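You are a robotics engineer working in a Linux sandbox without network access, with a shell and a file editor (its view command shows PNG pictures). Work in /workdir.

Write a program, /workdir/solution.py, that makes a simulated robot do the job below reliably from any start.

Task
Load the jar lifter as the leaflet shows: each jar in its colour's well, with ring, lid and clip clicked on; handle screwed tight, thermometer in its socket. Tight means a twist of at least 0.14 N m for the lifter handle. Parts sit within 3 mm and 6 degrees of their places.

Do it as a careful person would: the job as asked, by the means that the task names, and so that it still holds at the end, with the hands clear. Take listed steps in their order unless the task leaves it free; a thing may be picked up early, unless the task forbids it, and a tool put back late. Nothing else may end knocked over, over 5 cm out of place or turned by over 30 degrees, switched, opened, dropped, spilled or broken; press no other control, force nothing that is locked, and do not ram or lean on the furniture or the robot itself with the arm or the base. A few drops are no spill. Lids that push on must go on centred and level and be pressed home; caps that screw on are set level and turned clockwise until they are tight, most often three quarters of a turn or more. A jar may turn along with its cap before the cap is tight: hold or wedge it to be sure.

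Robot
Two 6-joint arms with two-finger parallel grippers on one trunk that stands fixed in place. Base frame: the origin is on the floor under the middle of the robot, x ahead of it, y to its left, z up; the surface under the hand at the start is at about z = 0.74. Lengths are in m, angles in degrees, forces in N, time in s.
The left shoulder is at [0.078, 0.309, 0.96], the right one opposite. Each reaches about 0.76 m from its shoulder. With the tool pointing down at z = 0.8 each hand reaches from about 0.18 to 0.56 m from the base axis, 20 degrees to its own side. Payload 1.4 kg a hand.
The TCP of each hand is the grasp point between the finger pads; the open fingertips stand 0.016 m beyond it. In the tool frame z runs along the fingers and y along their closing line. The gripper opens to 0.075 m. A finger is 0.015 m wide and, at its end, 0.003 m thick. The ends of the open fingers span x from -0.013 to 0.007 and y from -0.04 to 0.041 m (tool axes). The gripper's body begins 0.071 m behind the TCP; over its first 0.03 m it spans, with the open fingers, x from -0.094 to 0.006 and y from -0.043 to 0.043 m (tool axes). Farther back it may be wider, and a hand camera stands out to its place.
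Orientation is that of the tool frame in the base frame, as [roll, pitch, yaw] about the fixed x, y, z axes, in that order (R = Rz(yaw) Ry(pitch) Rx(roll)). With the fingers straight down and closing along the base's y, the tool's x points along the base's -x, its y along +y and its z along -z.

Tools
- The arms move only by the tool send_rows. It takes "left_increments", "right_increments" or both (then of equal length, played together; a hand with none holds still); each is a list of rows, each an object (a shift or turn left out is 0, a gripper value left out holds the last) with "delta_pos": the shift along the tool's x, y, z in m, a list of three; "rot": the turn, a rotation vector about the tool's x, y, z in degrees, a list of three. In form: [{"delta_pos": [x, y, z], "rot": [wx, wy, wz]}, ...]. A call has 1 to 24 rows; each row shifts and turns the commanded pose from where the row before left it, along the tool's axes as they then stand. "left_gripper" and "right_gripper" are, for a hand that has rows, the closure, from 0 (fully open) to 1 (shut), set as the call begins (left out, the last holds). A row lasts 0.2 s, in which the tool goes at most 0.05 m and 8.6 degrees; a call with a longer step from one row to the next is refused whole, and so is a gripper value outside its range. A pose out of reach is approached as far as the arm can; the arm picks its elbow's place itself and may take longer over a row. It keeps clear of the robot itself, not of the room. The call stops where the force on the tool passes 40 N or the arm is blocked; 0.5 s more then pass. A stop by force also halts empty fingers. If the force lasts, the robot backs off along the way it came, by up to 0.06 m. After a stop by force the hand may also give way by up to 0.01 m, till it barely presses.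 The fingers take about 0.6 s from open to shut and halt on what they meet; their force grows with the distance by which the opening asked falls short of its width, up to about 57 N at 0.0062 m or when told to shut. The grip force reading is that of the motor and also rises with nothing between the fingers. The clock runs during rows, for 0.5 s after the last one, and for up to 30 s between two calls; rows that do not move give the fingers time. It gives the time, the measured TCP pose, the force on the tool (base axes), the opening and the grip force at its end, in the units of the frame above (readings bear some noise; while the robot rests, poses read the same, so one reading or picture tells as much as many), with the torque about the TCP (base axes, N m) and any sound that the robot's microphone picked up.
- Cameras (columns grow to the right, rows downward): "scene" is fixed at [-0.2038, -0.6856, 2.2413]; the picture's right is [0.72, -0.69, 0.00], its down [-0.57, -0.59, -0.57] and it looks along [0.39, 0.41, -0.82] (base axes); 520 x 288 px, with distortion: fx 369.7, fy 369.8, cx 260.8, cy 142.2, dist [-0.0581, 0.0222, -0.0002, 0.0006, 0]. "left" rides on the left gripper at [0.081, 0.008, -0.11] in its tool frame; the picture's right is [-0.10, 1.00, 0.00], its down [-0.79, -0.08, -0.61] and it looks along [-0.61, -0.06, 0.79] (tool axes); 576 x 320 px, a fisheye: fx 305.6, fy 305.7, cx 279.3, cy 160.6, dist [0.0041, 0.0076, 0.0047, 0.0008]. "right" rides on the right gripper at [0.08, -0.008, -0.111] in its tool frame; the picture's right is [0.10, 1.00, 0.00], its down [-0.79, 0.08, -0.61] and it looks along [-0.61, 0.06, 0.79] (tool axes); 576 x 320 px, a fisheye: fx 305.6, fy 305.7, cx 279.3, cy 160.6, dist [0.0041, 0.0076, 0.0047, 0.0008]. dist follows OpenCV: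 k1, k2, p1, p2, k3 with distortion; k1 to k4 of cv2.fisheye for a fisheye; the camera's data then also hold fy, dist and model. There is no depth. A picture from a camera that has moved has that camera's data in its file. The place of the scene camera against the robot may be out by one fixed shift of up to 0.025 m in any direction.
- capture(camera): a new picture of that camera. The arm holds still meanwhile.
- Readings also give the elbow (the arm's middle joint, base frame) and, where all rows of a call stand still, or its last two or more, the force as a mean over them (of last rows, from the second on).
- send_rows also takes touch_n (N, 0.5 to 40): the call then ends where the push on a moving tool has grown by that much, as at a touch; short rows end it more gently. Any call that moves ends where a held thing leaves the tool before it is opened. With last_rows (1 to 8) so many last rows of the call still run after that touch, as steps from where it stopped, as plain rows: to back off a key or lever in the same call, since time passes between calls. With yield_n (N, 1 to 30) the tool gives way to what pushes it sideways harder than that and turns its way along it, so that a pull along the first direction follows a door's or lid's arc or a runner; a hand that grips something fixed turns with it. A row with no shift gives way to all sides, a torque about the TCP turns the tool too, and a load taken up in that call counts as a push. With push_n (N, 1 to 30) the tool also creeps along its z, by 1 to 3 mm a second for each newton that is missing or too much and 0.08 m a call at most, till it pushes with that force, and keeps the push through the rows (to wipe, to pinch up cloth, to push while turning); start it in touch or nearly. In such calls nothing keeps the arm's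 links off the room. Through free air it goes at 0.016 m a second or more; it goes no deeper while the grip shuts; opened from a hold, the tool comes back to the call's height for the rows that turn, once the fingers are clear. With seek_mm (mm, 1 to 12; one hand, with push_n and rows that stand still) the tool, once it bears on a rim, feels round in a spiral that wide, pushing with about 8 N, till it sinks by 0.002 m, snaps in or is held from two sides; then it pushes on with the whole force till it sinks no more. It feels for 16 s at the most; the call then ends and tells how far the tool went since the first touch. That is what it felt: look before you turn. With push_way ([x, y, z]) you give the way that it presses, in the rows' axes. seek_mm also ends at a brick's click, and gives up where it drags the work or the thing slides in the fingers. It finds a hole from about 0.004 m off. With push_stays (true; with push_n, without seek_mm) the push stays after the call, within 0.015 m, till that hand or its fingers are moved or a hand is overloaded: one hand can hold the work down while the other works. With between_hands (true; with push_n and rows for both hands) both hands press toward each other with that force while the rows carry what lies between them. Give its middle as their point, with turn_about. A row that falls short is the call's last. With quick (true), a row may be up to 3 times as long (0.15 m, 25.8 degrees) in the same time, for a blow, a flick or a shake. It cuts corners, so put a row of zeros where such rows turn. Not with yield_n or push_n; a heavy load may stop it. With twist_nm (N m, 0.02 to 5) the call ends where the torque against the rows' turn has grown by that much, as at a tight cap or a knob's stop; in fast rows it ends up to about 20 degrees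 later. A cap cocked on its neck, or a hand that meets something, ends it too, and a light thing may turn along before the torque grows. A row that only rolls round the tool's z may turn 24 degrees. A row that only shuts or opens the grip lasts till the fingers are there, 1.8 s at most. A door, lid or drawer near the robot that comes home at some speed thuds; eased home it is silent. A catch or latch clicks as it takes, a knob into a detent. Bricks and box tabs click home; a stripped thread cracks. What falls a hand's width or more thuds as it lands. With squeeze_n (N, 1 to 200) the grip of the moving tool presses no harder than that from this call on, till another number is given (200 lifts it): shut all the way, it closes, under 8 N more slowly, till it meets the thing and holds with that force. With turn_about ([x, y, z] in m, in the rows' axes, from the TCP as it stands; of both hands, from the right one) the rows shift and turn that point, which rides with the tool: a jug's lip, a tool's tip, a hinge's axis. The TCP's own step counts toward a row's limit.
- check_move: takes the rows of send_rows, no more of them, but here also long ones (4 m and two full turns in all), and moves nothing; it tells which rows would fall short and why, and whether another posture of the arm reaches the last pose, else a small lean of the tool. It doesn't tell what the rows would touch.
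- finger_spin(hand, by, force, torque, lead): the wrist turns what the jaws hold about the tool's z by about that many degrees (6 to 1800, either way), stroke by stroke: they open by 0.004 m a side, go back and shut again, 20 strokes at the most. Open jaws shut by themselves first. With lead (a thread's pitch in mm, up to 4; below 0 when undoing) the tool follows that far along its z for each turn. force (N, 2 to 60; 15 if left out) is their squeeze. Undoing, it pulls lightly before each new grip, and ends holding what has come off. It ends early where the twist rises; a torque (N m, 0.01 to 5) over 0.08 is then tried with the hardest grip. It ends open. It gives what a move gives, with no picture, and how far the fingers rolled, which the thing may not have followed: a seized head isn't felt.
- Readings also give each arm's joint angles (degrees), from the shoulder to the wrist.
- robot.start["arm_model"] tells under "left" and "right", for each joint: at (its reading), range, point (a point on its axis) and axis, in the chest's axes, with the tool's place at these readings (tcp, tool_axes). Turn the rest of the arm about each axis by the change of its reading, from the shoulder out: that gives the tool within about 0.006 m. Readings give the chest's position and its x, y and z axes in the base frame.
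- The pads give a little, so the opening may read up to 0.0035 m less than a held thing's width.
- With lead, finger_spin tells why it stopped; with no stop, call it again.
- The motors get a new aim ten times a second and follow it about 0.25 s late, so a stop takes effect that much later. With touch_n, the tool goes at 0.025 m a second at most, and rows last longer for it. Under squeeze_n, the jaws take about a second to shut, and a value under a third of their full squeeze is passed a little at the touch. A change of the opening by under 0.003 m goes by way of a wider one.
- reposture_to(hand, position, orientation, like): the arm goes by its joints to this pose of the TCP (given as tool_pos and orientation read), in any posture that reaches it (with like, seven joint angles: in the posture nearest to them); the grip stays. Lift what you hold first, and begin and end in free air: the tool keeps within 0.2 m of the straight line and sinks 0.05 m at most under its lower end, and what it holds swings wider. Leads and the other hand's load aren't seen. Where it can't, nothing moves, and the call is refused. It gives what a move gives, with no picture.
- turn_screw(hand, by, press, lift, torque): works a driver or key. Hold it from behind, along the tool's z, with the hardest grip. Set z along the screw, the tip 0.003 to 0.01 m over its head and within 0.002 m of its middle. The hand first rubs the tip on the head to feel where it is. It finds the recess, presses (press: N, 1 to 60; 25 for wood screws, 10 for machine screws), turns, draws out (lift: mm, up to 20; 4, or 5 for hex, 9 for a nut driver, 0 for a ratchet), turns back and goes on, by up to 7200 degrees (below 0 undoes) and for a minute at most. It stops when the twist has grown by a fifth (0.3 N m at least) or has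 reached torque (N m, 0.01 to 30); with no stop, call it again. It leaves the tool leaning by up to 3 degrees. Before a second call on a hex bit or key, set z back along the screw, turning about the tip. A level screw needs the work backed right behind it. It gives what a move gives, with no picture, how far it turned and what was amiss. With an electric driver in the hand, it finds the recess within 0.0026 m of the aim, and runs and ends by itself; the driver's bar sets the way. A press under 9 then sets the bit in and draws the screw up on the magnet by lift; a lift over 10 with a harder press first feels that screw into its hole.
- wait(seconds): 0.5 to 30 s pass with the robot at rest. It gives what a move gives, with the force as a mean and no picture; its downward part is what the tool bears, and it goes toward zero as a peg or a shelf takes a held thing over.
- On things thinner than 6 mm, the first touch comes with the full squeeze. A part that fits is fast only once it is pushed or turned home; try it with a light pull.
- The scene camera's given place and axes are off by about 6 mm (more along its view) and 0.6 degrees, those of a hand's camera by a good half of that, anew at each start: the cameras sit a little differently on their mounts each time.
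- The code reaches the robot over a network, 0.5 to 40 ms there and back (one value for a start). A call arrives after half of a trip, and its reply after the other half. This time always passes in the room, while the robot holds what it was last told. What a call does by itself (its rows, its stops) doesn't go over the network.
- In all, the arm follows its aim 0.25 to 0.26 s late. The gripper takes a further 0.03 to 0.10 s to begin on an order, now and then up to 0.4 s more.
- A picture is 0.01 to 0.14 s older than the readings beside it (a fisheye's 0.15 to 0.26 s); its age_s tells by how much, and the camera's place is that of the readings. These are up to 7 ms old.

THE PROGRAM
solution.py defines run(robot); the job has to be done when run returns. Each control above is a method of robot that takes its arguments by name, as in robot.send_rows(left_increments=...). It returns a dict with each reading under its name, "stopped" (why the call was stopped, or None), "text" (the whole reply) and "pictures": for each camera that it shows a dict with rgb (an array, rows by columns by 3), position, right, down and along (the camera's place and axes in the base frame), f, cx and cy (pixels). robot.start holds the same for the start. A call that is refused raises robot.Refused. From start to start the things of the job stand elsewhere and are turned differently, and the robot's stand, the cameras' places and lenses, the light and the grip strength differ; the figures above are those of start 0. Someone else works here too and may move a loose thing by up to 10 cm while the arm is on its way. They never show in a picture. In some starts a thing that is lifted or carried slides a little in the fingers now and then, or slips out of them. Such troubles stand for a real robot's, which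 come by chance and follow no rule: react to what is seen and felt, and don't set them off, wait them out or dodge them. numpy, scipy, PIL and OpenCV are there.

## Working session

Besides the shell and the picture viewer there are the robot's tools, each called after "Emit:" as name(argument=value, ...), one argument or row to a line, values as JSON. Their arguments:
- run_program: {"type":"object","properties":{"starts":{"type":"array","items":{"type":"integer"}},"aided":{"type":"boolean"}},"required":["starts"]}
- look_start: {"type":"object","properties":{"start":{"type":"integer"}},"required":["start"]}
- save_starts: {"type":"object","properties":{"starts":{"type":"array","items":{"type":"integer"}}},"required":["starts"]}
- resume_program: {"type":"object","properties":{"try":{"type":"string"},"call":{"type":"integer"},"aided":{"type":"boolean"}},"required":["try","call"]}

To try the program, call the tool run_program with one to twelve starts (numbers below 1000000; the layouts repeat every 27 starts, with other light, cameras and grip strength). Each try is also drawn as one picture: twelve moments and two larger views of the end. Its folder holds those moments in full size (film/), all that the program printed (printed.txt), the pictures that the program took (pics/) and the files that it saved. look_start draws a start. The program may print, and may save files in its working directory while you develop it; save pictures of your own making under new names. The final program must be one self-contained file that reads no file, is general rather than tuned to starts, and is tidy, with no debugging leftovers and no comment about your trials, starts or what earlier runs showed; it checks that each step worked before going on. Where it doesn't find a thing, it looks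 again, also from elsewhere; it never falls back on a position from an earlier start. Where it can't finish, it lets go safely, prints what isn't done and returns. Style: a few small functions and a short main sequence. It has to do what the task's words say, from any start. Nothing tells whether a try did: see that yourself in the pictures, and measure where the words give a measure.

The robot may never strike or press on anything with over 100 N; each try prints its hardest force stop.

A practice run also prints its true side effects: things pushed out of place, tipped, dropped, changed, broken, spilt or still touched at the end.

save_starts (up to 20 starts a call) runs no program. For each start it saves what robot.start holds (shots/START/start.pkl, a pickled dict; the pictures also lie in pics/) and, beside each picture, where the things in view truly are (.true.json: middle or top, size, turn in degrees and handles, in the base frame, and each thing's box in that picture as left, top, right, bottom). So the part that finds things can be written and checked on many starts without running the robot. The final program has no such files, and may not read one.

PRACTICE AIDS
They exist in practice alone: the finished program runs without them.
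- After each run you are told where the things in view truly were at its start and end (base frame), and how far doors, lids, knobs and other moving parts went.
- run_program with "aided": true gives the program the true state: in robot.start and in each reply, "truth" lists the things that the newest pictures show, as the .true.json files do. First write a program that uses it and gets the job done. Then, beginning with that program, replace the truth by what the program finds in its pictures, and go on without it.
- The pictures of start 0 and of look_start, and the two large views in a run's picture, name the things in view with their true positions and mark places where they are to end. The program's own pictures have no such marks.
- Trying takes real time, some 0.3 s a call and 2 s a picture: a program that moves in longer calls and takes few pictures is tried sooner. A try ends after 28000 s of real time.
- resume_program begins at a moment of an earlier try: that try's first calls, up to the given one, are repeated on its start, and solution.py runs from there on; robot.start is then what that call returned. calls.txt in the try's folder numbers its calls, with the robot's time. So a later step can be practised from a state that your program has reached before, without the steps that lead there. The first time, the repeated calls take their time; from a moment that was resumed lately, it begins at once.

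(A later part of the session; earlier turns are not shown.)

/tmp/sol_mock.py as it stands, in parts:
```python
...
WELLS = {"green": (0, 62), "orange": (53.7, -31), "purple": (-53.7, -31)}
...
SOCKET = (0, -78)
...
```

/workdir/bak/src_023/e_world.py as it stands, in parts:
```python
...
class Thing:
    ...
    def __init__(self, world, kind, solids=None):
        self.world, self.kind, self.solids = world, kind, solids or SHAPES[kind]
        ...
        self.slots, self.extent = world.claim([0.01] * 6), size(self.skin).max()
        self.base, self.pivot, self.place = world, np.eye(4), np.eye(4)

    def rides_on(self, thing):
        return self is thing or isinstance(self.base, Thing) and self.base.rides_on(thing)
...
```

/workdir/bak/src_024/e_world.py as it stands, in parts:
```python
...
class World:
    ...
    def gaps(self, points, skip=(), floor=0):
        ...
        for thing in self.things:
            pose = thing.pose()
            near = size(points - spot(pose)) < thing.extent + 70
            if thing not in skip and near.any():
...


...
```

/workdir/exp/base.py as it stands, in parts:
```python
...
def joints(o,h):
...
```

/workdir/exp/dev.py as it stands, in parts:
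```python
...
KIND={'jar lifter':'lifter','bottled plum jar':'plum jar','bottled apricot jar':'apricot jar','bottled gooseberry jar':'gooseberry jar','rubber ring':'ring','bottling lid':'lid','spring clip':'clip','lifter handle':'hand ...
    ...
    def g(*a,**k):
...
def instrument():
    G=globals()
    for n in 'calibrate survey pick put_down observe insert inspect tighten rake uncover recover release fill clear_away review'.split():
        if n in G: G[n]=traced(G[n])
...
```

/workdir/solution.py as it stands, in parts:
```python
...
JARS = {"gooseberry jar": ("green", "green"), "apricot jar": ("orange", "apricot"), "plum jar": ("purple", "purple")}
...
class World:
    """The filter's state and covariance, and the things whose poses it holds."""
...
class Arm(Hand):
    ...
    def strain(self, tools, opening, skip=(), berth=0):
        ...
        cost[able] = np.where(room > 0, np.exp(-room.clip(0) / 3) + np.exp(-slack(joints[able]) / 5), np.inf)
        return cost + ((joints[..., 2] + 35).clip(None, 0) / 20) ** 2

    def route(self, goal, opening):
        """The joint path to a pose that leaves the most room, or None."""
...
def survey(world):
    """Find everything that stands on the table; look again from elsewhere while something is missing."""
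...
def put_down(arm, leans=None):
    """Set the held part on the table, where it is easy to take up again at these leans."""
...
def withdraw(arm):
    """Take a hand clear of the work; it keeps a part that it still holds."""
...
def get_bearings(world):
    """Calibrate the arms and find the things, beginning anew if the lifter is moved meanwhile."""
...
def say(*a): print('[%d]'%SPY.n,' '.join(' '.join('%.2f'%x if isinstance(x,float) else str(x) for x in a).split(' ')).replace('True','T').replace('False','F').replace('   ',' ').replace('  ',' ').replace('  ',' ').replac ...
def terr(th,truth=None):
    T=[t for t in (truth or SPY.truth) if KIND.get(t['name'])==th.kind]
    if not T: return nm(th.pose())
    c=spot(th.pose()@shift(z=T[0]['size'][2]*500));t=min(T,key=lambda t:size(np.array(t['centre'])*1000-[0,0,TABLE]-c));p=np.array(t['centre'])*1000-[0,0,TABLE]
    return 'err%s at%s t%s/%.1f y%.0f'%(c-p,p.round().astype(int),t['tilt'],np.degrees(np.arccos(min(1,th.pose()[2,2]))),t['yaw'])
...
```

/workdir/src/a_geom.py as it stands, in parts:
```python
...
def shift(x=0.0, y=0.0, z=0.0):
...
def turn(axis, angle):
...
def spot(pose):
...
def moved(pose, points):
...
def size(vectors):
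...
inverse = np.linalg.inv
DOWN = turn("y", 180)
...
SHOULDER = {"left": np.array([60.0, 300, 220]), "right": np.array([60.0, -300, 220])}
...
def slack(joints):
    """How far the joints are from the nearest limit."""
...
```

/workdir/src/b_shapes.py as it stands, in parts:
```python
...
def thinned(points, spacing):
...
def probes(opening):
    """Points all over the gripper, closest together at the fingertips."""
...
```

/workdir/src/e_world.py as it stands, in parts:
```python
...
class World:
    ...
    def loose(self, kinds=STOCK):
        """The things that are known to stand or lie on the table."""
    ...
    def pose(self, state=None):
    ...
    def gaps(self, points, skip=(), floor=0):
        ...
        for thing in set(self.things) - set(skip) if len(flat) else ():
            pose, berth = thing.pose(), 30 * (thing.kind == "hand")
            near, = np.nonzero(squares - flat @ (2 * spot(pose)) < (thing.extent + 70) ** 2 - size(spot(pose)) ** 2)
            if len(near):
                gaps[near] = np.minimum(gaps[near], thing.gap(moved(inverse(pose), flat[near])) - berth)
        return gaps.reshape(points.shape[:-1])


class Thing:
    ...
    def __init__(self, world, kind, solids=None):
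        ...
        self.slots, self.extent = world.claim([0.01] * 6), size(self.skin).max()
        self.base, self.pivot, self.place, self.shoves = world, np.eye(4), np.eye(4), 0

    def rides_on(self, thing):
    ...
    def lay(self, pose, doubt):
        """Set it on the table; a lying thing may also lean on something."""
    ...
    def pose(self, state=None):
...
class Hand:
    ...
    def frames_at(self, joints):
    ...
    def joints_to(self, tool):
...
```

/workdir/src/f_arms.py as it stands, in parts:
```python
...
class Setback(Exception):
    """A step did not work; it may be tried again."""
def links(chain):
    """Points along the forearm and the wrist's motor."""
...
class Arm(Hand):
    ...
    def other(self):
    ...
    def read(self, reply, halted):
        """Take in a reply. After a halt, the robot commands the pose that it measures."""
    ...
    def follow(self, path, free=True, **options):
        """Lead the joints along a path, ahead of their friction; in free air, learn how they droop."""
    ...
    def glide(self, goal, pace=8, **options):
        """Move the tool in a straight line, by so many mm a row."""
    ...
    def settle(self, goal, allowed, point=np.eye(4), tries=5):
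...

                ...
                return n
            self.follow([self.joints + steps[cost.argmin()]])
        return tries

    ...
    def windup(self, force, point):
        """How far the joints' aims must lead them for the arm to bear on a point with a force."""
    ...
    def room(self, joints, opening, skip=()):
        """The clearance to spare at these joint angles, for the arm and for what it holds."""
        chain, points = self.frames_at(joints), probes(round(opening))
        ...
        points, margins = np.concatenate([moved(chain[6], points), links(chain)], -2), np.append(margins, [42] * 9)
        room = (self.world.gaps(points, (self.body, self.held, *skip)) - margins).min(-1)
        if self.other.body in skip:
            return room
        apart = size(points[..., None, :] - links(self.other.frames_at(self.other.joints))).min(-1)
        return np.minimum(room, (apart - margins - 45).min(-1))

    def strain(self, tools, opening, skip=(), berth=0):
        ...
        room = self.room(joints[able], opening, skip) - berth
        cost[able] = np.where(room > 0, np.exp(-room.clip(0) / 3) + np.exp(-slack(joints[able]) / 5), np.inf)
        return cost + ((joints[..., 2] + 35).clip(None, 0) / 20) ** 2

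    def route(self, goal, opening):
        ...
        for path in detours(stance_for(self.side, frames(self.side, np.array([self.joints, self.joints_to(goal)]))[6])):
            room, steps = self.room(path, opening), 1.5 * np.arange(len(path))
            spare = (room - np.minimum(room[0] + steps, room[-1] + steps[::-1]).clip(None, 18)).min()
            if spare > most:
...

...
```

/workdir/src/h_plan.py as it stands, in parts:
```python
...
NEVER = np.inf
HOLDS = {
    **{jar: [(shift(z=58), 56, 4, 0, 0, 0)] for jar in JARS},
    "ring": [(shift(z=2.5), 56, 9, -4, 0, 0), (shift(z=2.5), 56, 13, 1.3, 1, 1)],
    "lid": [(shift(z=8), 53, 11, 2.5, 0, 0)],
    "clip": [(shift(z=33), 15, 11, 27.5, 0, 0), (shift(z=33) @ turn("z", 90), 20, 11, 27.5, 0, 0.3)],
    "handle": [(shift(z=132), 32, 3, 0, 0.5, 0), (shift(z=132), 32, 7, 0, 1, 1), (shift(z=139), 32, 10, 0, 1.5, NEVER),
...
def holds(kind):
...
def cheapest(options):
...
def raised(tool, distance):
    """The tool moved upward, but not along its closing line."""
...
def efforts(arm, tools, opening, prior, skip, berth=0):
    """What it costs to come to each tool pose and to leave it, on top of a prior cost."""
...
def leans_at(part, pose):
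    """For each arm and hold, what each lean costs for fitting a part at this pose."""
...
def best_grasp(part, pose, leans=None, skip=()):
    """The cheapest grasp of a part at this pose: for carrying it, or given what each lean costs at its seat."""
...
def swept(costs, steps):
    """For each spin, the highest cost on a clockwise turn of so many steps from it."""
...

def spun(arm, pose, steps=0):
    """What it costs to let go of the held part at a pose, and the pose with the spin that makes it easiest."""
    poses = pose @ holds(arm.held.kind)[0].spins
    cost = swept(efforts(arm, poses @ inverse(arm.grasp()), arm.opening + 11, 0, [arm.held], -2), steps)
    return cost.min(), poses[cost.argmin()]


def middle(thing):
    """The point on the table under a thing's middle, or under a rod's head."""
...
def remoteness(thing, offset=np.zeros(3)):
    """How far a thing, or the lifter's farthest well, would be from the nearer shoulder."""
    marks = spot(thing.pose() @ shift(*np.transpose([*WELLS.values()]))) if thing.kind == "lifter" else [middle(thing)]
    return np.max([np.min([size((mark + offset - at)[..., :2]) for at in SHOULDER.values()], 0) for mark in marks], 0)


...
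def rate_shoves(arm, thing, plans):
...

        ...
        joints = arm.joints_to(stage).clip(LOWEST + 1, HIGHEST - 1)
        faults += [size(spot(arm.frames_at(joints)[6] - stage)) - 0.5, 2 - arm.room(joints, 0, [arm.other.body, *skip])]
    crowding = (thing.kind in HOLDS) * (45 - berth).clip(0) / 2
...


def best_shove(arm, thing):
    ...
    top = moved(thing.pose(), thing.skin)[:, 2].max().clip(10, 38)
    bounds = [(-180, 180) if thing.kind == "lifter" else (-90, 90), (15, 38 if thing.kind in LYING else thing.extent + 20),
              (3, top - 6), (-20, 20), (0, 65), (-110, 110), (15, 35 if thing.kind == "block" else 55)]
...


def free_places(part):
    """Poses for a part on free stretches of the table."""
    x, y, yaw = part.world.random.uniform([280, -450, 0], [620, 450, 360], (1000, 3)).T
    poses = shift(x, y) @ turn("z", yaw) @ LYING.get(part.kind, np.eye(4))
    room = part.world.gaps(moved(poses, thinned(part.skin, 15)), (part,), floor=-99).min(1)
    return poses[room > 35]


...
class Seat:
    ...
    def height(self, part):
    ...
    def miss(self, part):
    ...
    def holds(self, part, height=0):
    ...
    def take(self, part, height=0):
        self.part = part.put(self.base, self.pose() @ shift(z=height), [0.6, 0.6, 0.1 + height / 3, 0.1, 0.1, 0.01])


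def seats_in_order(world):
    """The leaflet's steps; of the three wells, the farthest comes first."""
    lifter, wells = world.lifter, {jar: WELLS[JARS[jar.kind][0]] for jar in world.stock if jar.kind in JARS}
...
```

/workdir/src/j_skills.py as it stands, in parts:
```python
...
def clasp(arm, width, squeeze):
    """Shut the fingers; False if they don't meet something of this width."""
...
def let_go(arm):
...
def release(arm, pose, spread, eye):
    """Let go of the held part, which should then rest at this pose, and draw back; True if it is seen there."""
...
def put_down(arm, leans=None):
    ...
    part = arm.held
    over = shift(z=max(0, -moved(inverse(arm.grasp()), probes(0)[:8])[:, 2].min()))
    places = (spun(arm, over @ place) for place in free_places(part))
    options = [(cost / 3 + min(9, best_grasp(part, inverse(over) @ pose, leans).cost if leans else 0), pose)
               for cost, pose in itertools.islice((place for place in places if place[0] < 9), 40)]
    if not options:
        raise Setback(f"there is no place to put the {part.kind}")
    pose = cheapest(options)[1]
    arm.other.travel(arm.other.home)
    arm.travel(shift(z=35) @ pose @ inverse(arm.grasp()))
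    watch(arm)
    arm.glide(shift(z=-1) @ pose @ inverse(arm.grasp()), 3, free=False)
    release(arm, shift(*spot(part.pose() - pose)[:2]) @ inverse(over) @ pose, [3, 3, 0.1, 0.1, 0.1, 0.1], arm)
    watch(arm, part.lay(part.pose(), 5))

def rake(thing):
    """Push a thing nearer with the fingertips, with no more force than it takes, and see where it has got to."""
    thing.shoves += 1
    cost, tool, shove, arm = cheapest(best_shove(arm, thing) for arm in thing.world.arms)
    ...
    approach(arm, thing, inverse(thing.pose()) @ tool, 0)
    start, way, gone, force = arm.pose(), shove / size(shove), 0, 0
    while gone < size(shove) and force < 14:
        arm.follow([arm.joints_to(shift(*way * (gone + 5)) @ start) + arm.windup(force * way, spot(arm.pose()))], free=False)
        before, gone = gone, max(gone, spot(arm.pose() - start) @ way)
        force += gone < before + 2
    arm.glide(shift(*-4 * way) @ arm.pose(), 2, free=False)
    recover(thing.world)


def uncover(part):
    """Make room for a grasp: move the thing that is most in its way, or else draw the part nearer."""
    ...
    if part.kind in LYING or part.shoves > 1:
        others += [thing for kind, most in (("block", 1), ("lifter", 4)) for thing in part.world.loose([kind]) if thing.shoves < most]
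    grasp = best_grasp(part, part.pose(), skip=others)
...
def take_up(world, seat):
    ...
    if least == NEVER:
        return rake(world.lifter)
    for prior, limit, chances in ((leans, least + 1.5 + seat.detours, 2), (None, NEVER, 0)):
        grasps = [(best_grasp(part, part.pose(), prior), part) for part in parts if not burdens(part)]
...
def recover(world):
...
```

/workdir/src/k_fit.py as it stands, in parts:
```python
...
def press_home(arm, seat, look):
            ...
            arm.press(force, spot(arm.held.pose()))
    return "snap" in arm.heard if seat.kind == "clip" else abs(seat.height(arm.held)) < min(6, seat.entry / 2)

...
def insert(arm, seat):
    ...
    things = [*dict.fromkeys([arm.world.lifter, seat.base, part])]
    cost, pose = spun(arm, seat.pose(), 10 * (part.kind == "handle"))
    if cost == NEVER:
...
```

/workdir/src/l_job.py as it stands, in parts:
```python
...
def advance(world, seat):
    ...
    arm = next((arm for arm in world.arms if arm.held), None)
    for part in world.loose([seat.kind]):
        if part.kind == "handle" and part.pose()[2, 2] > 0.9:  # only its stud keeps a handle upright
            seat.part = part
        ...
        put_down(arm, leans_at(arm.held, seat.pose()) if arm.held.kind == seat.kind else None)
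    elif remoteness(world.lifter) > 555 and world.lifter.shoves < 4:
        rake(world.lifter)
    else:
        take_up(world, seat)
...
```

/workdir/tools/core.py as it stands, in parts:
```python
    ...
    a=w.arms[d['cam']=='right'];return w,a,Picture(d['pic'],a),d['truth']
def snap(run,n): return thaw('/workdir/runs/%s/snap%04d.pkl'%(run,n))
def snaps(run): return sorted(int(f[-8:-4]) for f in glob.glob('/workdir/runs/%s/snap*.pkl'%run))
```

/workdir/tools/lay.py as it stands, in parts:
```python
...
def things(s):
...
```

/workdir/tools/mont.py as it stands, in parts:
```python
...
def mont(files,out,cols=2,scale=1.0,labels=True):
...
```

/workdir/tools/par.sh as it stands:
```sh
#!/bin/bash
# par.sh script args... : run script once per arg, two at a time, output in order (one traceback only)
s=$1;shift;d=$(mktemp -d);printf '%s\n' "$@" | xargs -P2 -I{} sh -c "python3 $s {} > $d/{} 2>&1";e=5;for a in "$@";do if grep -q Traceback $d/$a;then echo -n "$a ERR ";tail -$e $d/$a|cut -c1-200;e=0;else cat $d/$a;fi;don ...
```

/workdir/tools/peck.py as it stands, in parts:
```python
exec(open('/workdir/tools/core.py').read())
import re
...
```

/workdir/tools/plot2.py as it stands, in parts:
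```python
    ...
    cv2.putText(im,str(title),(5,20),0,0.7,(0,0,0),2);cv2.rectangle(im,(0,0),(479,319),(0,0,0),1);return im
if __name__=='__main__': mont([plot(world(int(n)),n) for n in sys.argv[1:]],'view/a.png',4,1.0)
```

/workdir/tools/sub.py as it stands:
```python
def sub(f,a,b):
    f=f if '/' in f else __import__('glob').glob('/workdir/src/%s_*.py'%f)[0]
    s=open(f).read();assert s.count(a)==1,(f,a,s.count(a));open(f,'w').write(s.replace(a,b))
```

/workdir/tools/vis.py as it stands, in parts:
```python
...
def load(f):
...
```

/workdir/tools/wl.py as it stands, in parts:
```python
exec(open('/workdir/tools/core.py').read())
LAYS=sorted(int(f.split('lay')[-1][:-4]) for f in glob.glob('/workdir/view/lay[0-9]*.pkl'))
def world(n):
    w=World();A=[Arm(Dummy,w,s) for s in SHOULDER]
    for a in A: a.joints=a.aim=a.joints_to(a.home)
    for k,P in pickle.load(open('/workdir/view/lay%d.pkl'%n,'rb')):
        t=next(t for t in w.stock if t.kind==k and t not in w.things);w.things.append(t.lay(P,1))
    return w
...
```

```bash
cd /workdir && cat > /tmp/l.py <<'E'
exec(open('/workdir/tools/core.py').read())
import json
ims=[]
for n in (0,1,3,4,5,9,17,21,22):
    im=cv2.imread('shots/%d/pics/000_scene.png'%n);cv2.putText(im,str(n),(5,20),0,.7,(0,0,255),2);ims.append(im)
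mont(ims,'view/a.png',3,1.2)
for r in sorted(glob.glob('runs/028*'))[:12]:
    names={}
    for n in snaps(r[5:])[:30]:
        for t in pickle.load(gzip.open('%s/snap%04d.pkl'%(r,n)))['truth']:
            if t['name'] not in KIND: names[t['name']]=t
    print(r,[(k,t.get('centre'),t.get('size'),t.get('yaw')) for k,t in names.items()])
E
python3 /tmp/l.py | cut -c1-250
```

```text
runs/028_start54 [('stoneware cup', [0.774, 0.485, 0.786], [0.112, 0.076, 0.092], 60.0), ('leaflet', [0.832, 0.069, 0.873], [0.42, 0.193, 0.265], -93.0)]
runs/028_start55 [('stoneware cup', [0.774, 0.485, 0.786], [0.112, 0.076, 0.092], 60.0)]
runs/028_start56 [('stoneware cup', [0.774, 0.485, 0.786], [0.112, 0.076, 0.092], 60.0)]
runs/028_start57 [('leaflet', [0.828, 0.032, 0.873], [0.42, 0.193, 0.265], -92.0)]
runs/028_start58 [('stoneware cup', [0.774, 0.585, 0.786], [0.112, 0.076, 0.092], 60.0), ('leaflet', [0.843, 0.228, 0.873], [0.42, 0.193, 0.265], -80.0)]
runs/028_start60 [('stoneware cup', [0.774, 0.435, 0.786], [0.112, 0.076, 0.092], 60.0)]
runs/028_start62 [('leaflet', [0.848, -0.04, 0.873], [0.42, 0.193, 0.265], -91.0)]
runs/028_start63 [('leaflet', [0.837, 0.201, 0.873], [0.42, 0.193, 0.265], -94.0)]
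runs/028_start64 [('stoneware cup', [0.774, 0.585, 0.786], [0.112, 0.076, 0.092], 60.0), ('leaflet', [0.808, 0.128, 0.873], [0.42, 0.193, 0.265], -88.0)]
runs/028_start66 [('leaflet', [0.775, 0.069, 0.873], [0.42, 0.193, 0.265], -90.0)]
runs/028_start75 [('leaflet', [0.834, 0.13, 0.873], [0.42, 0.193, 0.265], -94.0)]
runs/028_start76 []
```

View /workdir/view/a.png

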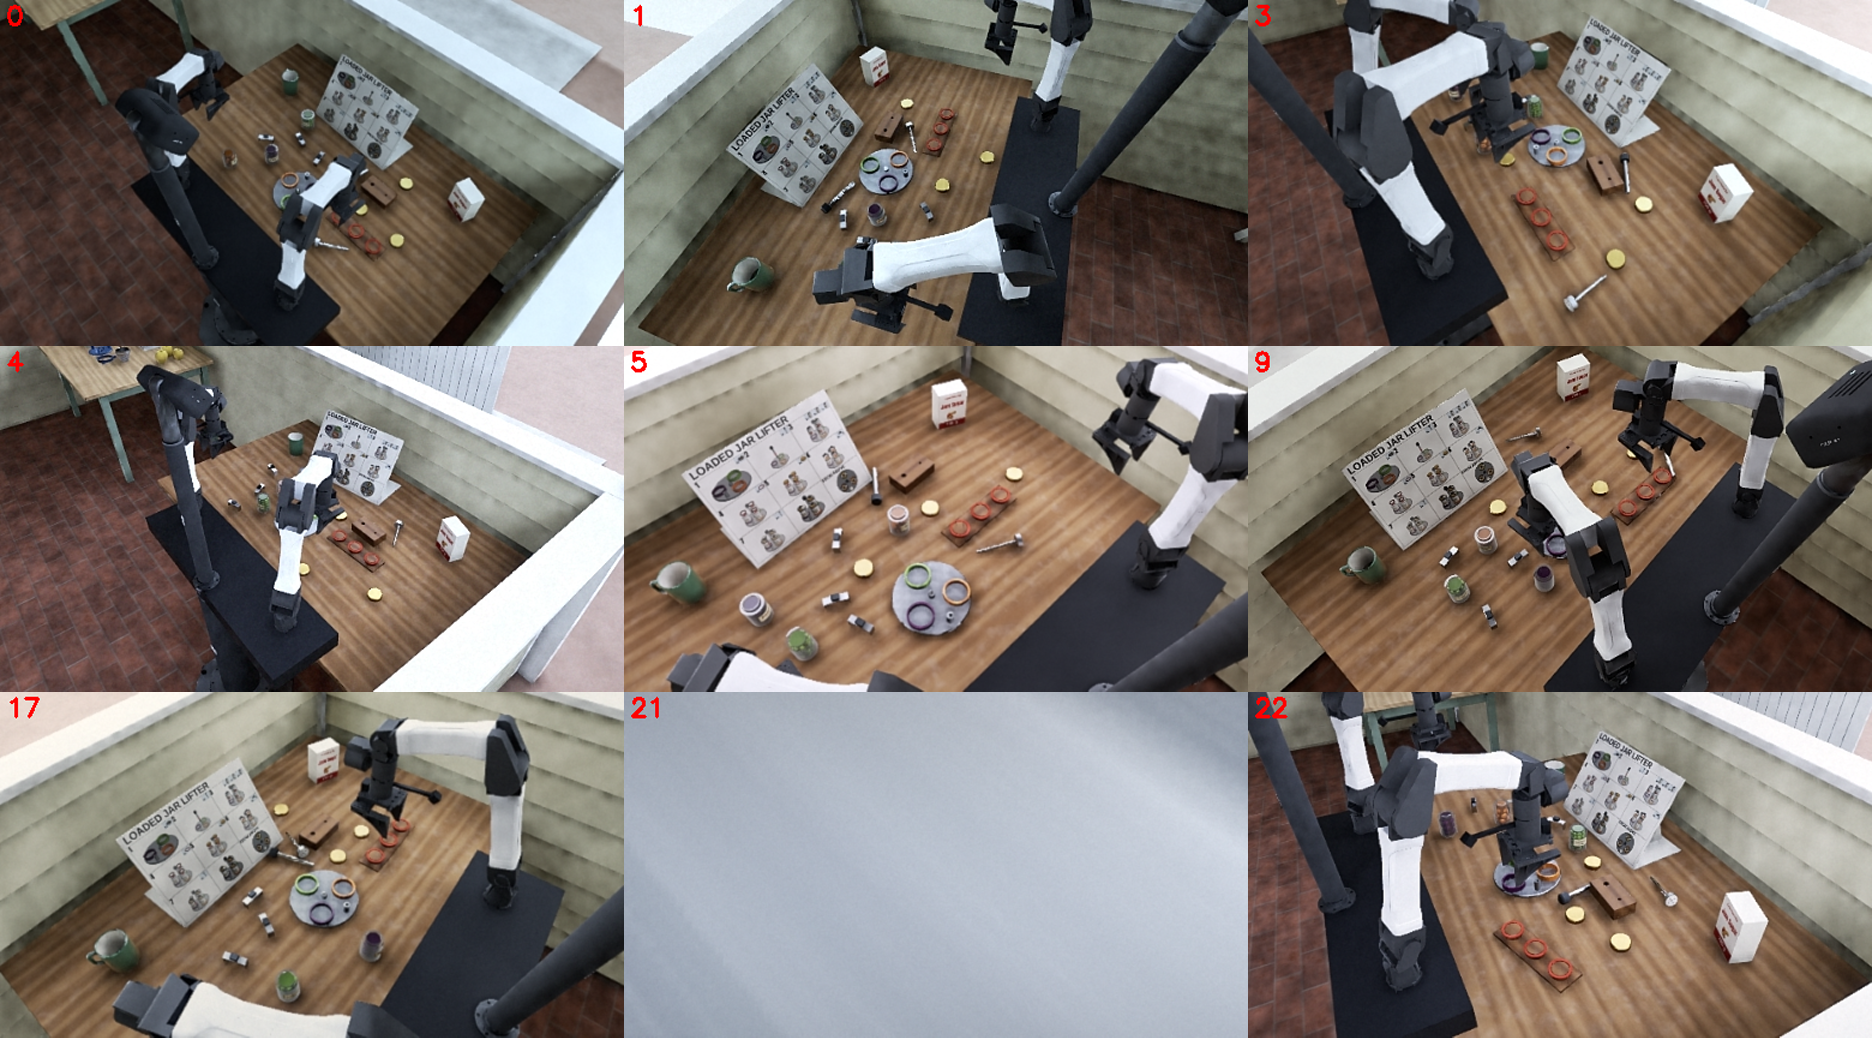

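```bash
cd /workdir && cat > /tmp/e1.py <<'E'
exec(open('/workdir/tools/sub.py').read())
sub('e','''            pose, berth = thing.pose(), 30 * (thing.kind == "hand")
''','''            pose = thing.pose()
''')
sub('e','flat[near])) - berth)','flat[near])) - thing.berth)')
sub('e','''        self.base, self.pivot, self.place, self.shoves = world, np.eye(4), np.eye(4), 0
''','''        self.base, self.pivot, self.place = world, np.eye(4), np.eye(4)
        self.berth, self.shoves = {"hand": 30, "shelf": 32}.get(kind, 0), 0
''')
sub('f','''        """The clearance to spare at these joint angles, for the arm and for what it holds."""''','''        """The clearance to spare at these joint angles: for the fingertips with their load, and for the rest of the arm."""''')
sub('f','''        room = (self.world.gaps(points, (self.body, self.held, *skip)) - margins).min(-1)
        if self.other.body in skip:
            return room
        apart = size(points[..., None, :] - links(self.other.frames_at(self.other.joints))).min(-1)
        return np.minimum(room, (apart - margins - 45).min(-1))
''','''        gaps = self.world.gaps(points, (self.body, self.held, *skip))
        if self.other.body not in skip:
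            gaps = np.minimum(gaps, size(points[..., None, :] - links(self.other.frames_at(self.other.joints))).min(-1) - 45)
        return np.stack([(gaps - margins)[..., group].min(-1) for group in (margins < 2.3, margins >= 2.3)], -1)
''')
sub('f','''        cost[able] = np.where(room > 0, np.exp(-room.clip(0) / 3) + np.exp(-slack(joints[able]) / 5), np.inf)
''','''        tightness = np.exp(-room.clip(0) / [3, 5]) @ [1, 2] + np.exp(-slack(joints[able]) / 5)
        cost[able] = np.where(room.min(-1) > 0, tightness, np.inf)
''')
sub('f','1.5 * np.arange(len(path))\n','1.5 * np.arange(len(path))[:, None]\n')
sub('h','2 - arm.room(joints, 0, [arm.other.body, *skip])]','2 - arm.room(joints, 0, [arm.other.body, *skip]).min(1)]')
sub('h','''0.1, 0.1, 0.01])


def seats_in''','''0.1, 0.1, 0.01])
        part.berth = 5 * (part.kind == "handle")


def seats_in''')
E
python3 /tmp/e1.py; cat > tools/s1.py <<'E'
# seat feasibility per layout: least cost of each seat for each arm (everything loose removed)
exec(open('/workdir/tools/wl.py').read())
a=sys.argv[1].split(':');w=world(int(a[0]));L=w.lifter
if len(a)>1: L.lay(shift(float(a[1]),float(a[2]))@turn('z',float(a[3])),1)
w.things=[t for t in w.things if t.kind not in HOLDS and (len(a)==1 or t.kind not in('block','board'))]
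out=[];tot=0
for s in seats_in_order(w):
    p=next(t for t in w.stock if t.kind==s.kind and t not in w.things)
    le=leans_at(p,s.pose());c=[min(v.min() for (a_,h),v in le.items() if a_ is arm) for arm in w.arms]
    out.append('%s%.1f/%.1f'%(s.kind[0],*c));tot+=np.minimum(c,5).sum()
    s.take(p);w.things.append(p)
print(sys.argv[1],' '.join(out),'=%.1f'%tot)
E
tools/par.sh tools/s1.py 2:450:0:-90 2:400:0:-90 2:370:0:-90 2:340:0:-90 2:310:0:-90 2:280:0:-90 2:340:0:90 2:370:0:90 2:340:0:0 2:340:60:-90 2:340:120:-90 2:370:0:-60
```

```text
2:450:0:-90 h0.2/0.2 ginf/inf a0.4/0.2 p0.2/0.4 r1.4/1.2 r0.4/0.2 r0.2/0.4 l1.2/0.9 l0.5/0.2 l0.2/0.5 c1.0/1.0 c0.8/0.7 c0.7/0.8 t0.1/0.1 =24.4
2:400:0:-90 h0.1/0.1 g1.3/1.4 a0.3/0.2 p0.2/0.3 r0.4/0.3 r0.2/0.2 r0.2/0.2 l0.4/0.3 l0.2/0.2 l0.2/0.2 c0.8/0.8 c0.4/0.7 c0.7/0.4 t0.1/0.1 =11.2
2:370:0:-90 h0.1/0.1 g0.4/0.4 a0.3/0.3 p0.3/0.3 r0.3/0.2 r0.1/0.3 r0.3/0.1 l0.2/0.2 l0.2/0.3 l0.3/0.2 c0.6/0.6 c0.3/0.7 c0.7/0.3 t0.1/0.1 =8.4
2:340:0:-90 h0.1/0.1 g0.2/0.2 a0.2/0.3 p0.3/0.2 r0.2/0.2 r0.1/0.3 r0.3/0.1 l0.2/0.2 l0.2/0.3 l0.3/0.1 c0.6/0.6 c0.3/0.7 c0.7/0.3 t0.1/0.1 =7.8
2:310:0:-90 h0.1/0.1 g0.2/0.2 a0.3/0.4 p0.4/0.3 r0.2/0.2 r0.1/0.4 r0.4/0.2 l0.2/0.2 l0.1/0.3 l0.3/0.1 c0.5/0.5 c0.3/0.7 c0.7/0.3 t0.1/0.1 =7.7
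2:280:0:-90 h0.1/0.1 g0.1/0.2 a0.3/0.5 p0.5/0.3 r0.1/0.1 r0.2/0.5 r0.5/0.2 l0.1/0.1 l0.2/0.5 l0.5/0.2 c0.5/0.5 c0.2/0.7 c0.7/0.2 t0.2/0.2 =8.6
2:340:0:90 h0.1/0.1 a0.2/0.6 p0.6/0.2 g1.2/0.5 r0.1/0.2 r0.2/0.1 r0.4/0.3 l0.1/0.2 l0.2/0.1 l0.4/0.3 c0.7/0.4 c0.4/0.7 c0.4/0.4 t0.1/0.1 =9.4
2:370:0:90 h0.1/0.1 a0.3/1.5 p1.4/0.2 g0.2/0.2 r0.1/0.3 r0.3/0.1 r0.1/0.1 l0.1/0.2 l0.2/0.1 l0.1/0.1 c0.7/0.7 c0.7/0.7 c0.4/0.4 t0.2/0.2 =9.7
2:340:0:0 h0.1/0.1 a0.6/0.3 g0.2/0.2 p0.2/0.5 r0.2/0.1 r0.1/0.2 r0.1/0.6 l0.2/0.1 l0.1/0.2 l0.2/0.5 c0.4/0.3 c0.4/0.6 c0.8/1.2 t0.1/0.1 =8.7
2:340:60:-90 h0.1/0.1 g0.2/0.5 a0.2/0.6 p0.2/0.2 r0.1/0.3 r0.1/0.4 r0.2/0.3 l0.1/0.3 l0.1/0.3 l0.2/0.3 c0.5/0.8 c0.2/0.7 c0.7/0.4 t0.1/0.2 =8.4
2:340:120:-90 h0.0/0.2 g0.2/1.7 a0.2/0.7 p0.1/1.8 r0.1/1.8 r0.1/0.4 r0.1/2.5 l0.1/1.2 l0.1/0.3 l0.1/2.5 c0.4/0.8 c0.2/0.7 c0.3/2.2 t0.1/0.2 =19.3
2:370:0:-60 h0.1/0.1 g0.2/1.4 a0.4/0.2 p0.3/0.2 r0.1/0.3 r0.2/0.1 r0.3/0.1 l0.2/0.2 l0.2/0.1 l0.3/0.1 c0.6/0.6 c0.4/0.2 c0.6/0.3 t0.1/0.1 =8.1
```

```bash
cd /workdir && cat > /tmp/e2.py <<'E'
exec(open('/workdir/tools/sub.py').read())
sub('h','''def spun(arm, pose, steps=0):
    """What it costs to let go of the held part at a pose, and the pose with the spin that makes it easiest."""
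    poses = pose @ holds(arm.held.kind)[0].spins
    cost = swept(efforts(arm, poses @ inverse(arm.grasp()), arm.opening + 11, 0, [arm.held], -2), steps)
    return cost.min(), poses[cost.argmin()]
''','''def spun(arm, pose, steps=0):
    """What it costs to let go of the held part at a pose, the pose with the easiest spin, and the drop that is left."""
    poses = pose @ holds(arm.held.kind)[0].spins
    tools = poses @ inverse(arm.grasp())
    drops = (1.5 - moved(tools, probes(round(arm.opening + 11))[:8])[..., 2].min(1)).clip(0, 10)
    cost = swept(efforts(arm, shift(z=drops) @ tools, arm.opening + 11, drops / 5, [arm.held], -2), steps)
    return cost.min(), poses[cost.argmin()], drops[cost.argmin()]
''')
sub('h','''    """How far a thing, or the lifter's farthest well, would be from the nearer shoulder."""
    marks = spot(thing.pose() @ shift(*np.transpose([*WELLS.values()]))) if thing.kind == "lifter" else [middle(thing)]
    return np.max([np.min([size((mark + offset - at)[..., :2]) for at in SHOULDER.values()], 0) for mark in marks], 0)
''','''    """How far a thing would be from the nearer shoulder."""
    return np.min([size((middle(thing) + offset - at)[..., :2]) for at in SHOULDER.values()], 0)
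''')
sub('h','''    bounds = [(-180, 180) if thing.kind == "lifter" else (-90, 90), (15,''','''    bounds = [(-90, 90), (15,''')
sub('h','''def free_places(part):
    """Poses for a part on free stretches of the table."""
''','''WORKPLACE = np.array([335, 0, 0])  # both hands work on the lifter with ease when it stands here


def best_haul(lifter):
    """The shift that takes the lifter to a good place, and the things that are in its way."""
    centre, options = middle(lifter), []
    outlines = {t: moved(t.pose(), thinned(t.skin, 8)) * [1, 1, 0] - centre for t in lifter.world.loose() if t is not lifter}
    for way in [np.zeros(3), *np.mgrid[-20:41:10, -50:51:10, :1].reshape(3, -1).T + WORKPLACE - centre]:
        track = np.linspace(0, way, 20)[:, None]
        blockers = [t for t, outline in outlines.items() if size(outline - track).min() < min(118, size(outline).min() - 1)]
        clearing = sum(60 if thing.kind in HOLDS else 999 for thing in blockers)
        options.append((size(centre + way - WORKPLACE) + 40 * way.any() + clearing, way, blockers))
    return cheapest(options)[1:]


def free_places(part):
    """Poses for a part on free stretches of the table."""
''')
sub('h','''    return poses[room > 35]''','''    return poses[(room > 35) & (size(spot(poses) - WORKPLACE) > 170)]''')
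sub('j','''    over = shift(z=max(0, -moved(inverse(arm.grasp()), probes(0)[:8])[:, 2].min()))
    places = (spun(arm, over @ place) for place in free_places(part))
    options = [(cost / 3 + min(9, best_grasp(part, inverse(over) @ pose, leans).cost if leans else 0), pose)
               for cost, pose in itertools.islice((place for place in places if place[0] < 9), 40)]
''','''    places = (spun(arm, place) for place in free_places(part))
    options = [(cost / 3 + min(9, best_grasp(part, pose, leans).cost if leans else 0), pose, drop)
               for cost, pose, drop in itertools.islice((place for place in places if place[0] < 9), 40)]
''')
sub('j','''    pose = cheapest(options)[1]
''','''    _, pose, drop = cheapest(options)
''')
sub('j','''    arm.glide(shift(z=-1) @ pose @ inverse(arm.grasp()), 3, free=False)
    release(arm, shift(*spot(part.pose() - pose)[:2]) @ inverse(over) @ pose,''','''    arm.glide(shift(z=drop - 1.5) @ pose @ inverse(arm.grasp()), 3, free=False)
    release(arm, shift(*spot(part.pose() - pose)[:2]) @ pose,''')
sub('j','''def rake(thing):
    """Push a thing nearer with the fingertips, with no more force than it takes, and see where it has got to."""
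''','''def drag(arm, shove):
    """Move the tool along the table, with no more force than it takes."""
    start, way, gone, force = arm.pose(), shove / size(shove), 0, 0
    while gone < size(shove) and force < 14:
        arm.follow([arm.joints_to(shift(*way * (gone + 5)) @ start) + arm.windup(force * way, spot(arm.pose()))], free=False)
        before, gone = gone, max(gone, spot(arm.pose() - start) @ way)
        force += gone < before + 2
    return gone * way


def haul(lifter, way, blockers):
    """Clear the lifter's way, or if it is clear, drag the lifter along it by its socket."""
    if blockers:
        return lift_away(blockers[0])
    lifter.shoves += 1
    grips = (shift(*SOCKET, 34) @ turn("z", np.arange(0, 360, 6))[:, None] @ turn("y", -np.arange(0, 55, 5)) @ DOWN @ shift(3, 0, -7))
    start, end = lifter.pose() @ grips, shift(*way) @ lifter.pose() @ grips
    costs = {arm: efforts(arm, start, 33, 0, []) + efforts(arm, end, 33, 0, [t for t in lifter.world.things if t.rides_on(lifter)])
             for arm in lifter.world.arms}
    cost, arm, grip = cheapest((cost.min(), arm, grips.reshape(-1, 4, 4)[cost.argmin()]) for arm, cost in costs.items())
    if cost == NEVER:
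        raise Setback("the lifter can't be gripped")
    approach(arm, lifter, grip, 33)
    if not clasp(arm, 18, 200):
        raise Setback("the fingers missed the lifter")
    lifter.lay(shift(*drag(arm, way)) @ lifter.pose(), 10)
    let_go(arm)
    arm.glide(raised(arm.pose(), 30), 5)
    recover(lifter.world)


def rake(thing):
    """Push a thing nearer with the fingertips, and see where it has got to."""
''')
sub('j','''    start, way, gone, force = arm.pose(), shove / size(shove), 0, 0
    while gone < size(shove) and force < 14:
        arm.follow([arm.joints_to(shift(*way * (gone + 5)) @ start) + arm.windup(force * way, spot(arm.pose()))], free=False)
        before, gone = gone, max(gone, spot(arm.pose() - start) @ way)
        force += gone < before + 2
    arm.glide(shift(*-4 * way) @ arm.pose(), 2, free=False)
    recover(thing.world)
''','''    drag(arm, shove)
    arm.glide(shift(*-4 * shove / size(shove)) @ arm.pose(), 2, free=False)
    recover(thing.world)


def lift_away(part):
    grasp = best_grasp(part, part.pose())
    return pick(part, grasp) if grasp.cost < NEVER else uncover(part)
''')
sub('j','''        others += [thing for kind, most in (("block", 1), ("lifter", 4)) for thing in part.world.loose([kind]) if thing.shoves < most]''','''        others += [block for block in part.world.loose(["block"]) if not block.shoves]''')
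sub('j','''        return rake(world.lifter)
    for prior''','''        raise Setback(f"the seat for the {seat.kind} is out of reach")
    for prior''')
sub('k','''    cost, pose = spun(''','''    cost, pose, _ = spun(''')
sub('k','''    return "snap" in arm.heard if seat.kind == "clip" else abs(seat.height(arm.held)) < min(6, seat.entry / 2)''',
'''    if seat.kind == "clip":
        return "snap" in arm.heard
    return seat.miss(arm.held) < 5 and abs(seat.height(arm.held)) < (8.5 if seat.kind == "ring" else min(6, seat.entry / 2))''')
sub('l','''    elif remoteness(world.lifter) > 555 and world.lifter.shoves < 4:
        rake(world.lifter)
''','''    elif way.any() and world.lifter.shoves < 4:
        haul(world.lifter, way, blockers)
''')
sub('l','''    for part in world.loose([seat.kind]):
''','''    way, blockers = best_haul(world.lifter)
    for part in world.loose([seat.kind]):
''')
sub('f','''            self.follow([self.joints + steps[cost.argmin()]])''','''            self.follow([self.joints + steps[cost.argmin()] / max(1, abs(steps[cost.argmin()]).max() / 3)])''')
E
python3 /tmp/e2.py; sed -i "s/'calibrate survey pick/'haul calibrate survey pick/" exp/dev.py
cat > /tmp/h.py <<'E'
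exec(open('/workdir/tools/wl.py').read())
class Stop(Exception): pass
def approach(arm,t,g,o): print(arm.side[0],arm.joints_to(t.pose()@g).round(),arm.joints_to(shift(*way)@t.pose()@g).round(),end='');raise Stop
def pick(p,g,c=0): print('pick',p.kind,'%.1f'%g.cost,end='')
for n in LAYS:
    w=world(n);t0=time.time();way,b=best_haul(w.lifter);print(n,(middle(w.lifter)+way)[:2].round(),[t.kind for t in b],'%.1fs'%(time.time()-t0),end=' ')
    try:
        if way.any(): haul(w.lifter,way,b)
    except Stop: pass
    except Setback as e: print(e,end='')
    print()
E
python3 /tmp/h.py | sed 's/\.0//g; s/  */ /g'
```

```text
0 [335 0] [] 0.1s r [ 36 48 1 -85 19 24] [ 38 37 21 -95 17 22]
1 [335 0] ['lid', 'clip'] 0.1s pick lid 0.3
2 [325 0] [] 0.1s r [ 34 41 14 -73 42 64] [ 44 23 48 -97 38 51]
3 [335 0] ['apricot jar', 'lid'] 0.1s pick apricot jar 0
4 [365 40] [] 0.1s r [ 48 60 -26 -52 36 61] [ 46 35 21 -74 37 63]
5 [335 0] [] 0.1s r [ 44 43 8 -65 43 70] [ 43 30 33 -75 44 72]
6 [335 -20] [] 0.1s r [ 32 34 23 -66 39 76] [ 42 23 42 -83 37 63]
7 [346 25] [] 0.1s 
8 [315 -40] [] 0.1s l [-41 63 -30 -37 -45 -83] [-49 33 28 -73 -44 -72]
9 [355 20] [] 0.1s r [ 46 43 3 -65 17 39] [ 53 29 28 -78 14 32]
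10 [436 94] [] 0.1s 
11 [335 0] [] 0.1s l [-33 46 1 -55 -39 -78] [-45 27 37 -80 -37 -64]
12 [325 -30] [] 0.1s l [-40 56 -17 -45 -45 -82] [-46 32 29 -72 -44 -74]
13 [335 0] [] 0.1s r [ 28 36 22 -70 44 73] [ 44 25 44 -94 39 53]
14 [355 40] [] 0.1s r [ 35 42 8 -62 39 72] [ 47 33 27 -79 35 58]
15 [460 100] [] 0.1s 
16 [335 0] ['lid'] 0.1s pick lid 0.3
17 [335 0] ['plum jar'] 0.1s pick plum jar 0
18 [456 115] [] 0.1s 
19 [335 -40] [] 0.1s r [ 26 43 9 -79 30 45] [ 34 36 22 -89 27 37]
20 [335 0] [] 0.1s r [ 35 38 16 -62 39 77] [ 45 27 37 -79 37 64]
21 [375 0] [] 0.1s r [ 34 42 8 -61 39 73] [ 40 30 30 -76 37 66]
22 [335 0] [] 0.1s l [-39 48 1 -85 -17 -22] [ -51 35 26 -100 -10 -12]
23 [491 96] [] 0.1s 
24 [335 -10] [] 0.1s r [ 26 52 -8 -76 26 35] [ 34 35 24 -95 21 27]
25 [335 0] [] 0.1s r [ 28 52 -7 -79 22 29] [ 36 36 24 -97 17 21]
26 [430 116] [] 0.1s 
```

```bash
cd /workdir && cat > /tmp/e3.py <<'E'
exec(open('/workdir/tools/sub.py').read())
sub('h','np.array([335, 0, 0])','np.array([330, 0, 0])')
sub('h','np.mgrid[-20:41:10, -50:51:10, :1]','np.mgrid[-50:51:10, -130:131:13, :1]')
sub('h','min(118, ','min(114, ')
sub('h','size(centre + way - WORKPLACE) + 40','size((centre + way - WORKPLACE) / [10, 8, 1]) ** 2 + 40')
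sub('j','''    grips = (shift(*SOCKET, 34) @ turn("z", np.arange(0, 360, 6))[:, None] @ turn("y", -np.arange(0, 55, 5)) @ DOWN @ shift(3, 0, -7))
''','''    spins, leans = np.arange(0, 360, 6), np.arange(0, 55, 5)
    grips = shift(*SOCKET, 34) @ turn("z", spins)[:, None] @ turn("y", -leans) @ DOWN @ shift(3, 0, -7)
''')
sub('j','efforts(arm, start, 33, 0, [])','efforts(arm, start, 33, (leans / 50) ** 2, [])')
sub('f','''.clip(None, 0) / 20) ** 2
''','''.clip(None, 0) / 20) ** 2 + (joints[..., 4] / 80) ** 2
''')
E
python3 /tmp/e3.py; cat > /tmp/h.py <<'E'
exec(open('/workdir/tools/wl.py').read())
class Stop(Exception): pass
def approach(arm,t,g,o): print(arm.side[0],arm.joints_to(t.pose()@g).round()[2:],end='');t.lay(shift(*way)@t.pose(),1);raise Stop
def pick(p,g,c=0): print('pick',p.kind,end='');p.world.things.remove(p)
for n in LAYS:
    w=world(n);print(n,end=' ')
    for k in range(5):
        way,b=best_haul(w.lifter)
        if not way.any(): break
        print((middle(w.lifter)+way)[:2].round(),end=' ')
        try: haul(w.lifter,way,b)
        except Stop: pass
        except Setback as e: print(e,end='');break
    print()
E
python3 /tmp/h.py | sed 's/\.0//g; s/  */ /g'
cat > exp/p8.py <<'E'
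def main(robot):
    w=World()
    for s in SHOULDER: Arm(robot,w,s)
    get_bearings(w);rng=np.random.default_rng(int(robot.start['left_tool_pos'][0]*1e4))
    for _ in range(6):
        try:
            way,b=best_haul(w.lifter);a=next((a for a in w.arms if a.held),None)
            if a: put_down(a)
            elif way.any(): haul(w.lifter,way,b)
        except Setback as e: recover(w)
    done=[]
    for k in ['clip','lid','ring','clip','lid',list(JARS)[rng.integers(3)]]:
        try:
            g,p=min(((best_grasp(p,p.pose()),p) for p in w.loose([k]) if p not in done),key=lambda x:x[0].cost)
            if g.cost==NEVER: continue
            pick(p,g);a=g.arm;done.append(p)
            goal=spun(a,w.lifter.pose()@shift(*list(WELLS.values())[rng.integers(3)],60 if k in JARS else 122))[1]@inverse(a.grasp())
            path=a.route(goal,a.opening);m=max(2,int(len(path)*rng.uniform(.4,.95)))
            a.follow(path[1:m]);a.held=None;say('DROP',k,p.pose()[:3,3]);w.things.remove(p);p.lay(shift(*spot(p.pose())[:2]),5)
            a.follow(path[m-1:],opening=min(75,a.opening+6));a.glide(shift(z=40)@a.pose())
        except Setback as e: say('SETBACK',e)
    for a in w.arms: withdraw(a)
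    say('FINAL');survey(w)
E
./mk exp/p8.py; python3 -c "import ast;ast.parse(open('solution.py').read())"
```

```text
0 [330 0] l [-25 -42 -1 -5]
1 [330 0] pick lid[330 0] pick clip[330 0] r [-28 -40 11 49]
2 [330 0] l [-15 -37 -0 -25]
3 [330 0] pick apricot jar[330 0] pick lid[330 0] r [-26 -38 8 54]
4 [360 39] l [ 18 -52 -0 -57]
5 [330 0] l [ 15 -51 -0 -27]
6 [330 -13] r [ -1 -44 0 23]
7 
8 [300 -26] l [-30 -38 -50 -85]
9 [330 26] l [ -4 -42 -0 -26]
10 [380 91] l [ 13 -50 -0 -57]
11 [330 0] r [-21 -34 0 28]
12 [320 -26] r [ 3 -46 0 30]
13 [330 0] r [ -6 -42 -0 26]
14 [370 26] l [ -7 -41 -0 -57]
15 [310 65] l [ 4 -46 -0 -37][300 13] r [ 4 -43 40 99]
16 [330 0] pick lid[330 0] l [ 7 -47 -0 -43]
17 [330 0] pick plum jar[330 0] r [ 3 -46 -0 36]
18 [330 117] l [ 7 -48 -0 -38][280 13] r [-11 -40 50 94]
19 [330 -39] r [-26 -42 0 3]
20 [330 0] r [ -8 -41 0 24]
21 [370 0] l [-11 -44 -1 -13]
22 [330 0] r [-15 -37 -0 83]
23 [320 52] l [ -8 -41 -0 -36][330 13] l [ 23 -54 -0 -14]
24 [330 0] r [-35 -47 0 1]
25 [330 0] l [-28 -56 -3 -6]
26 [300 39] r [-31 -31 45 92]
```

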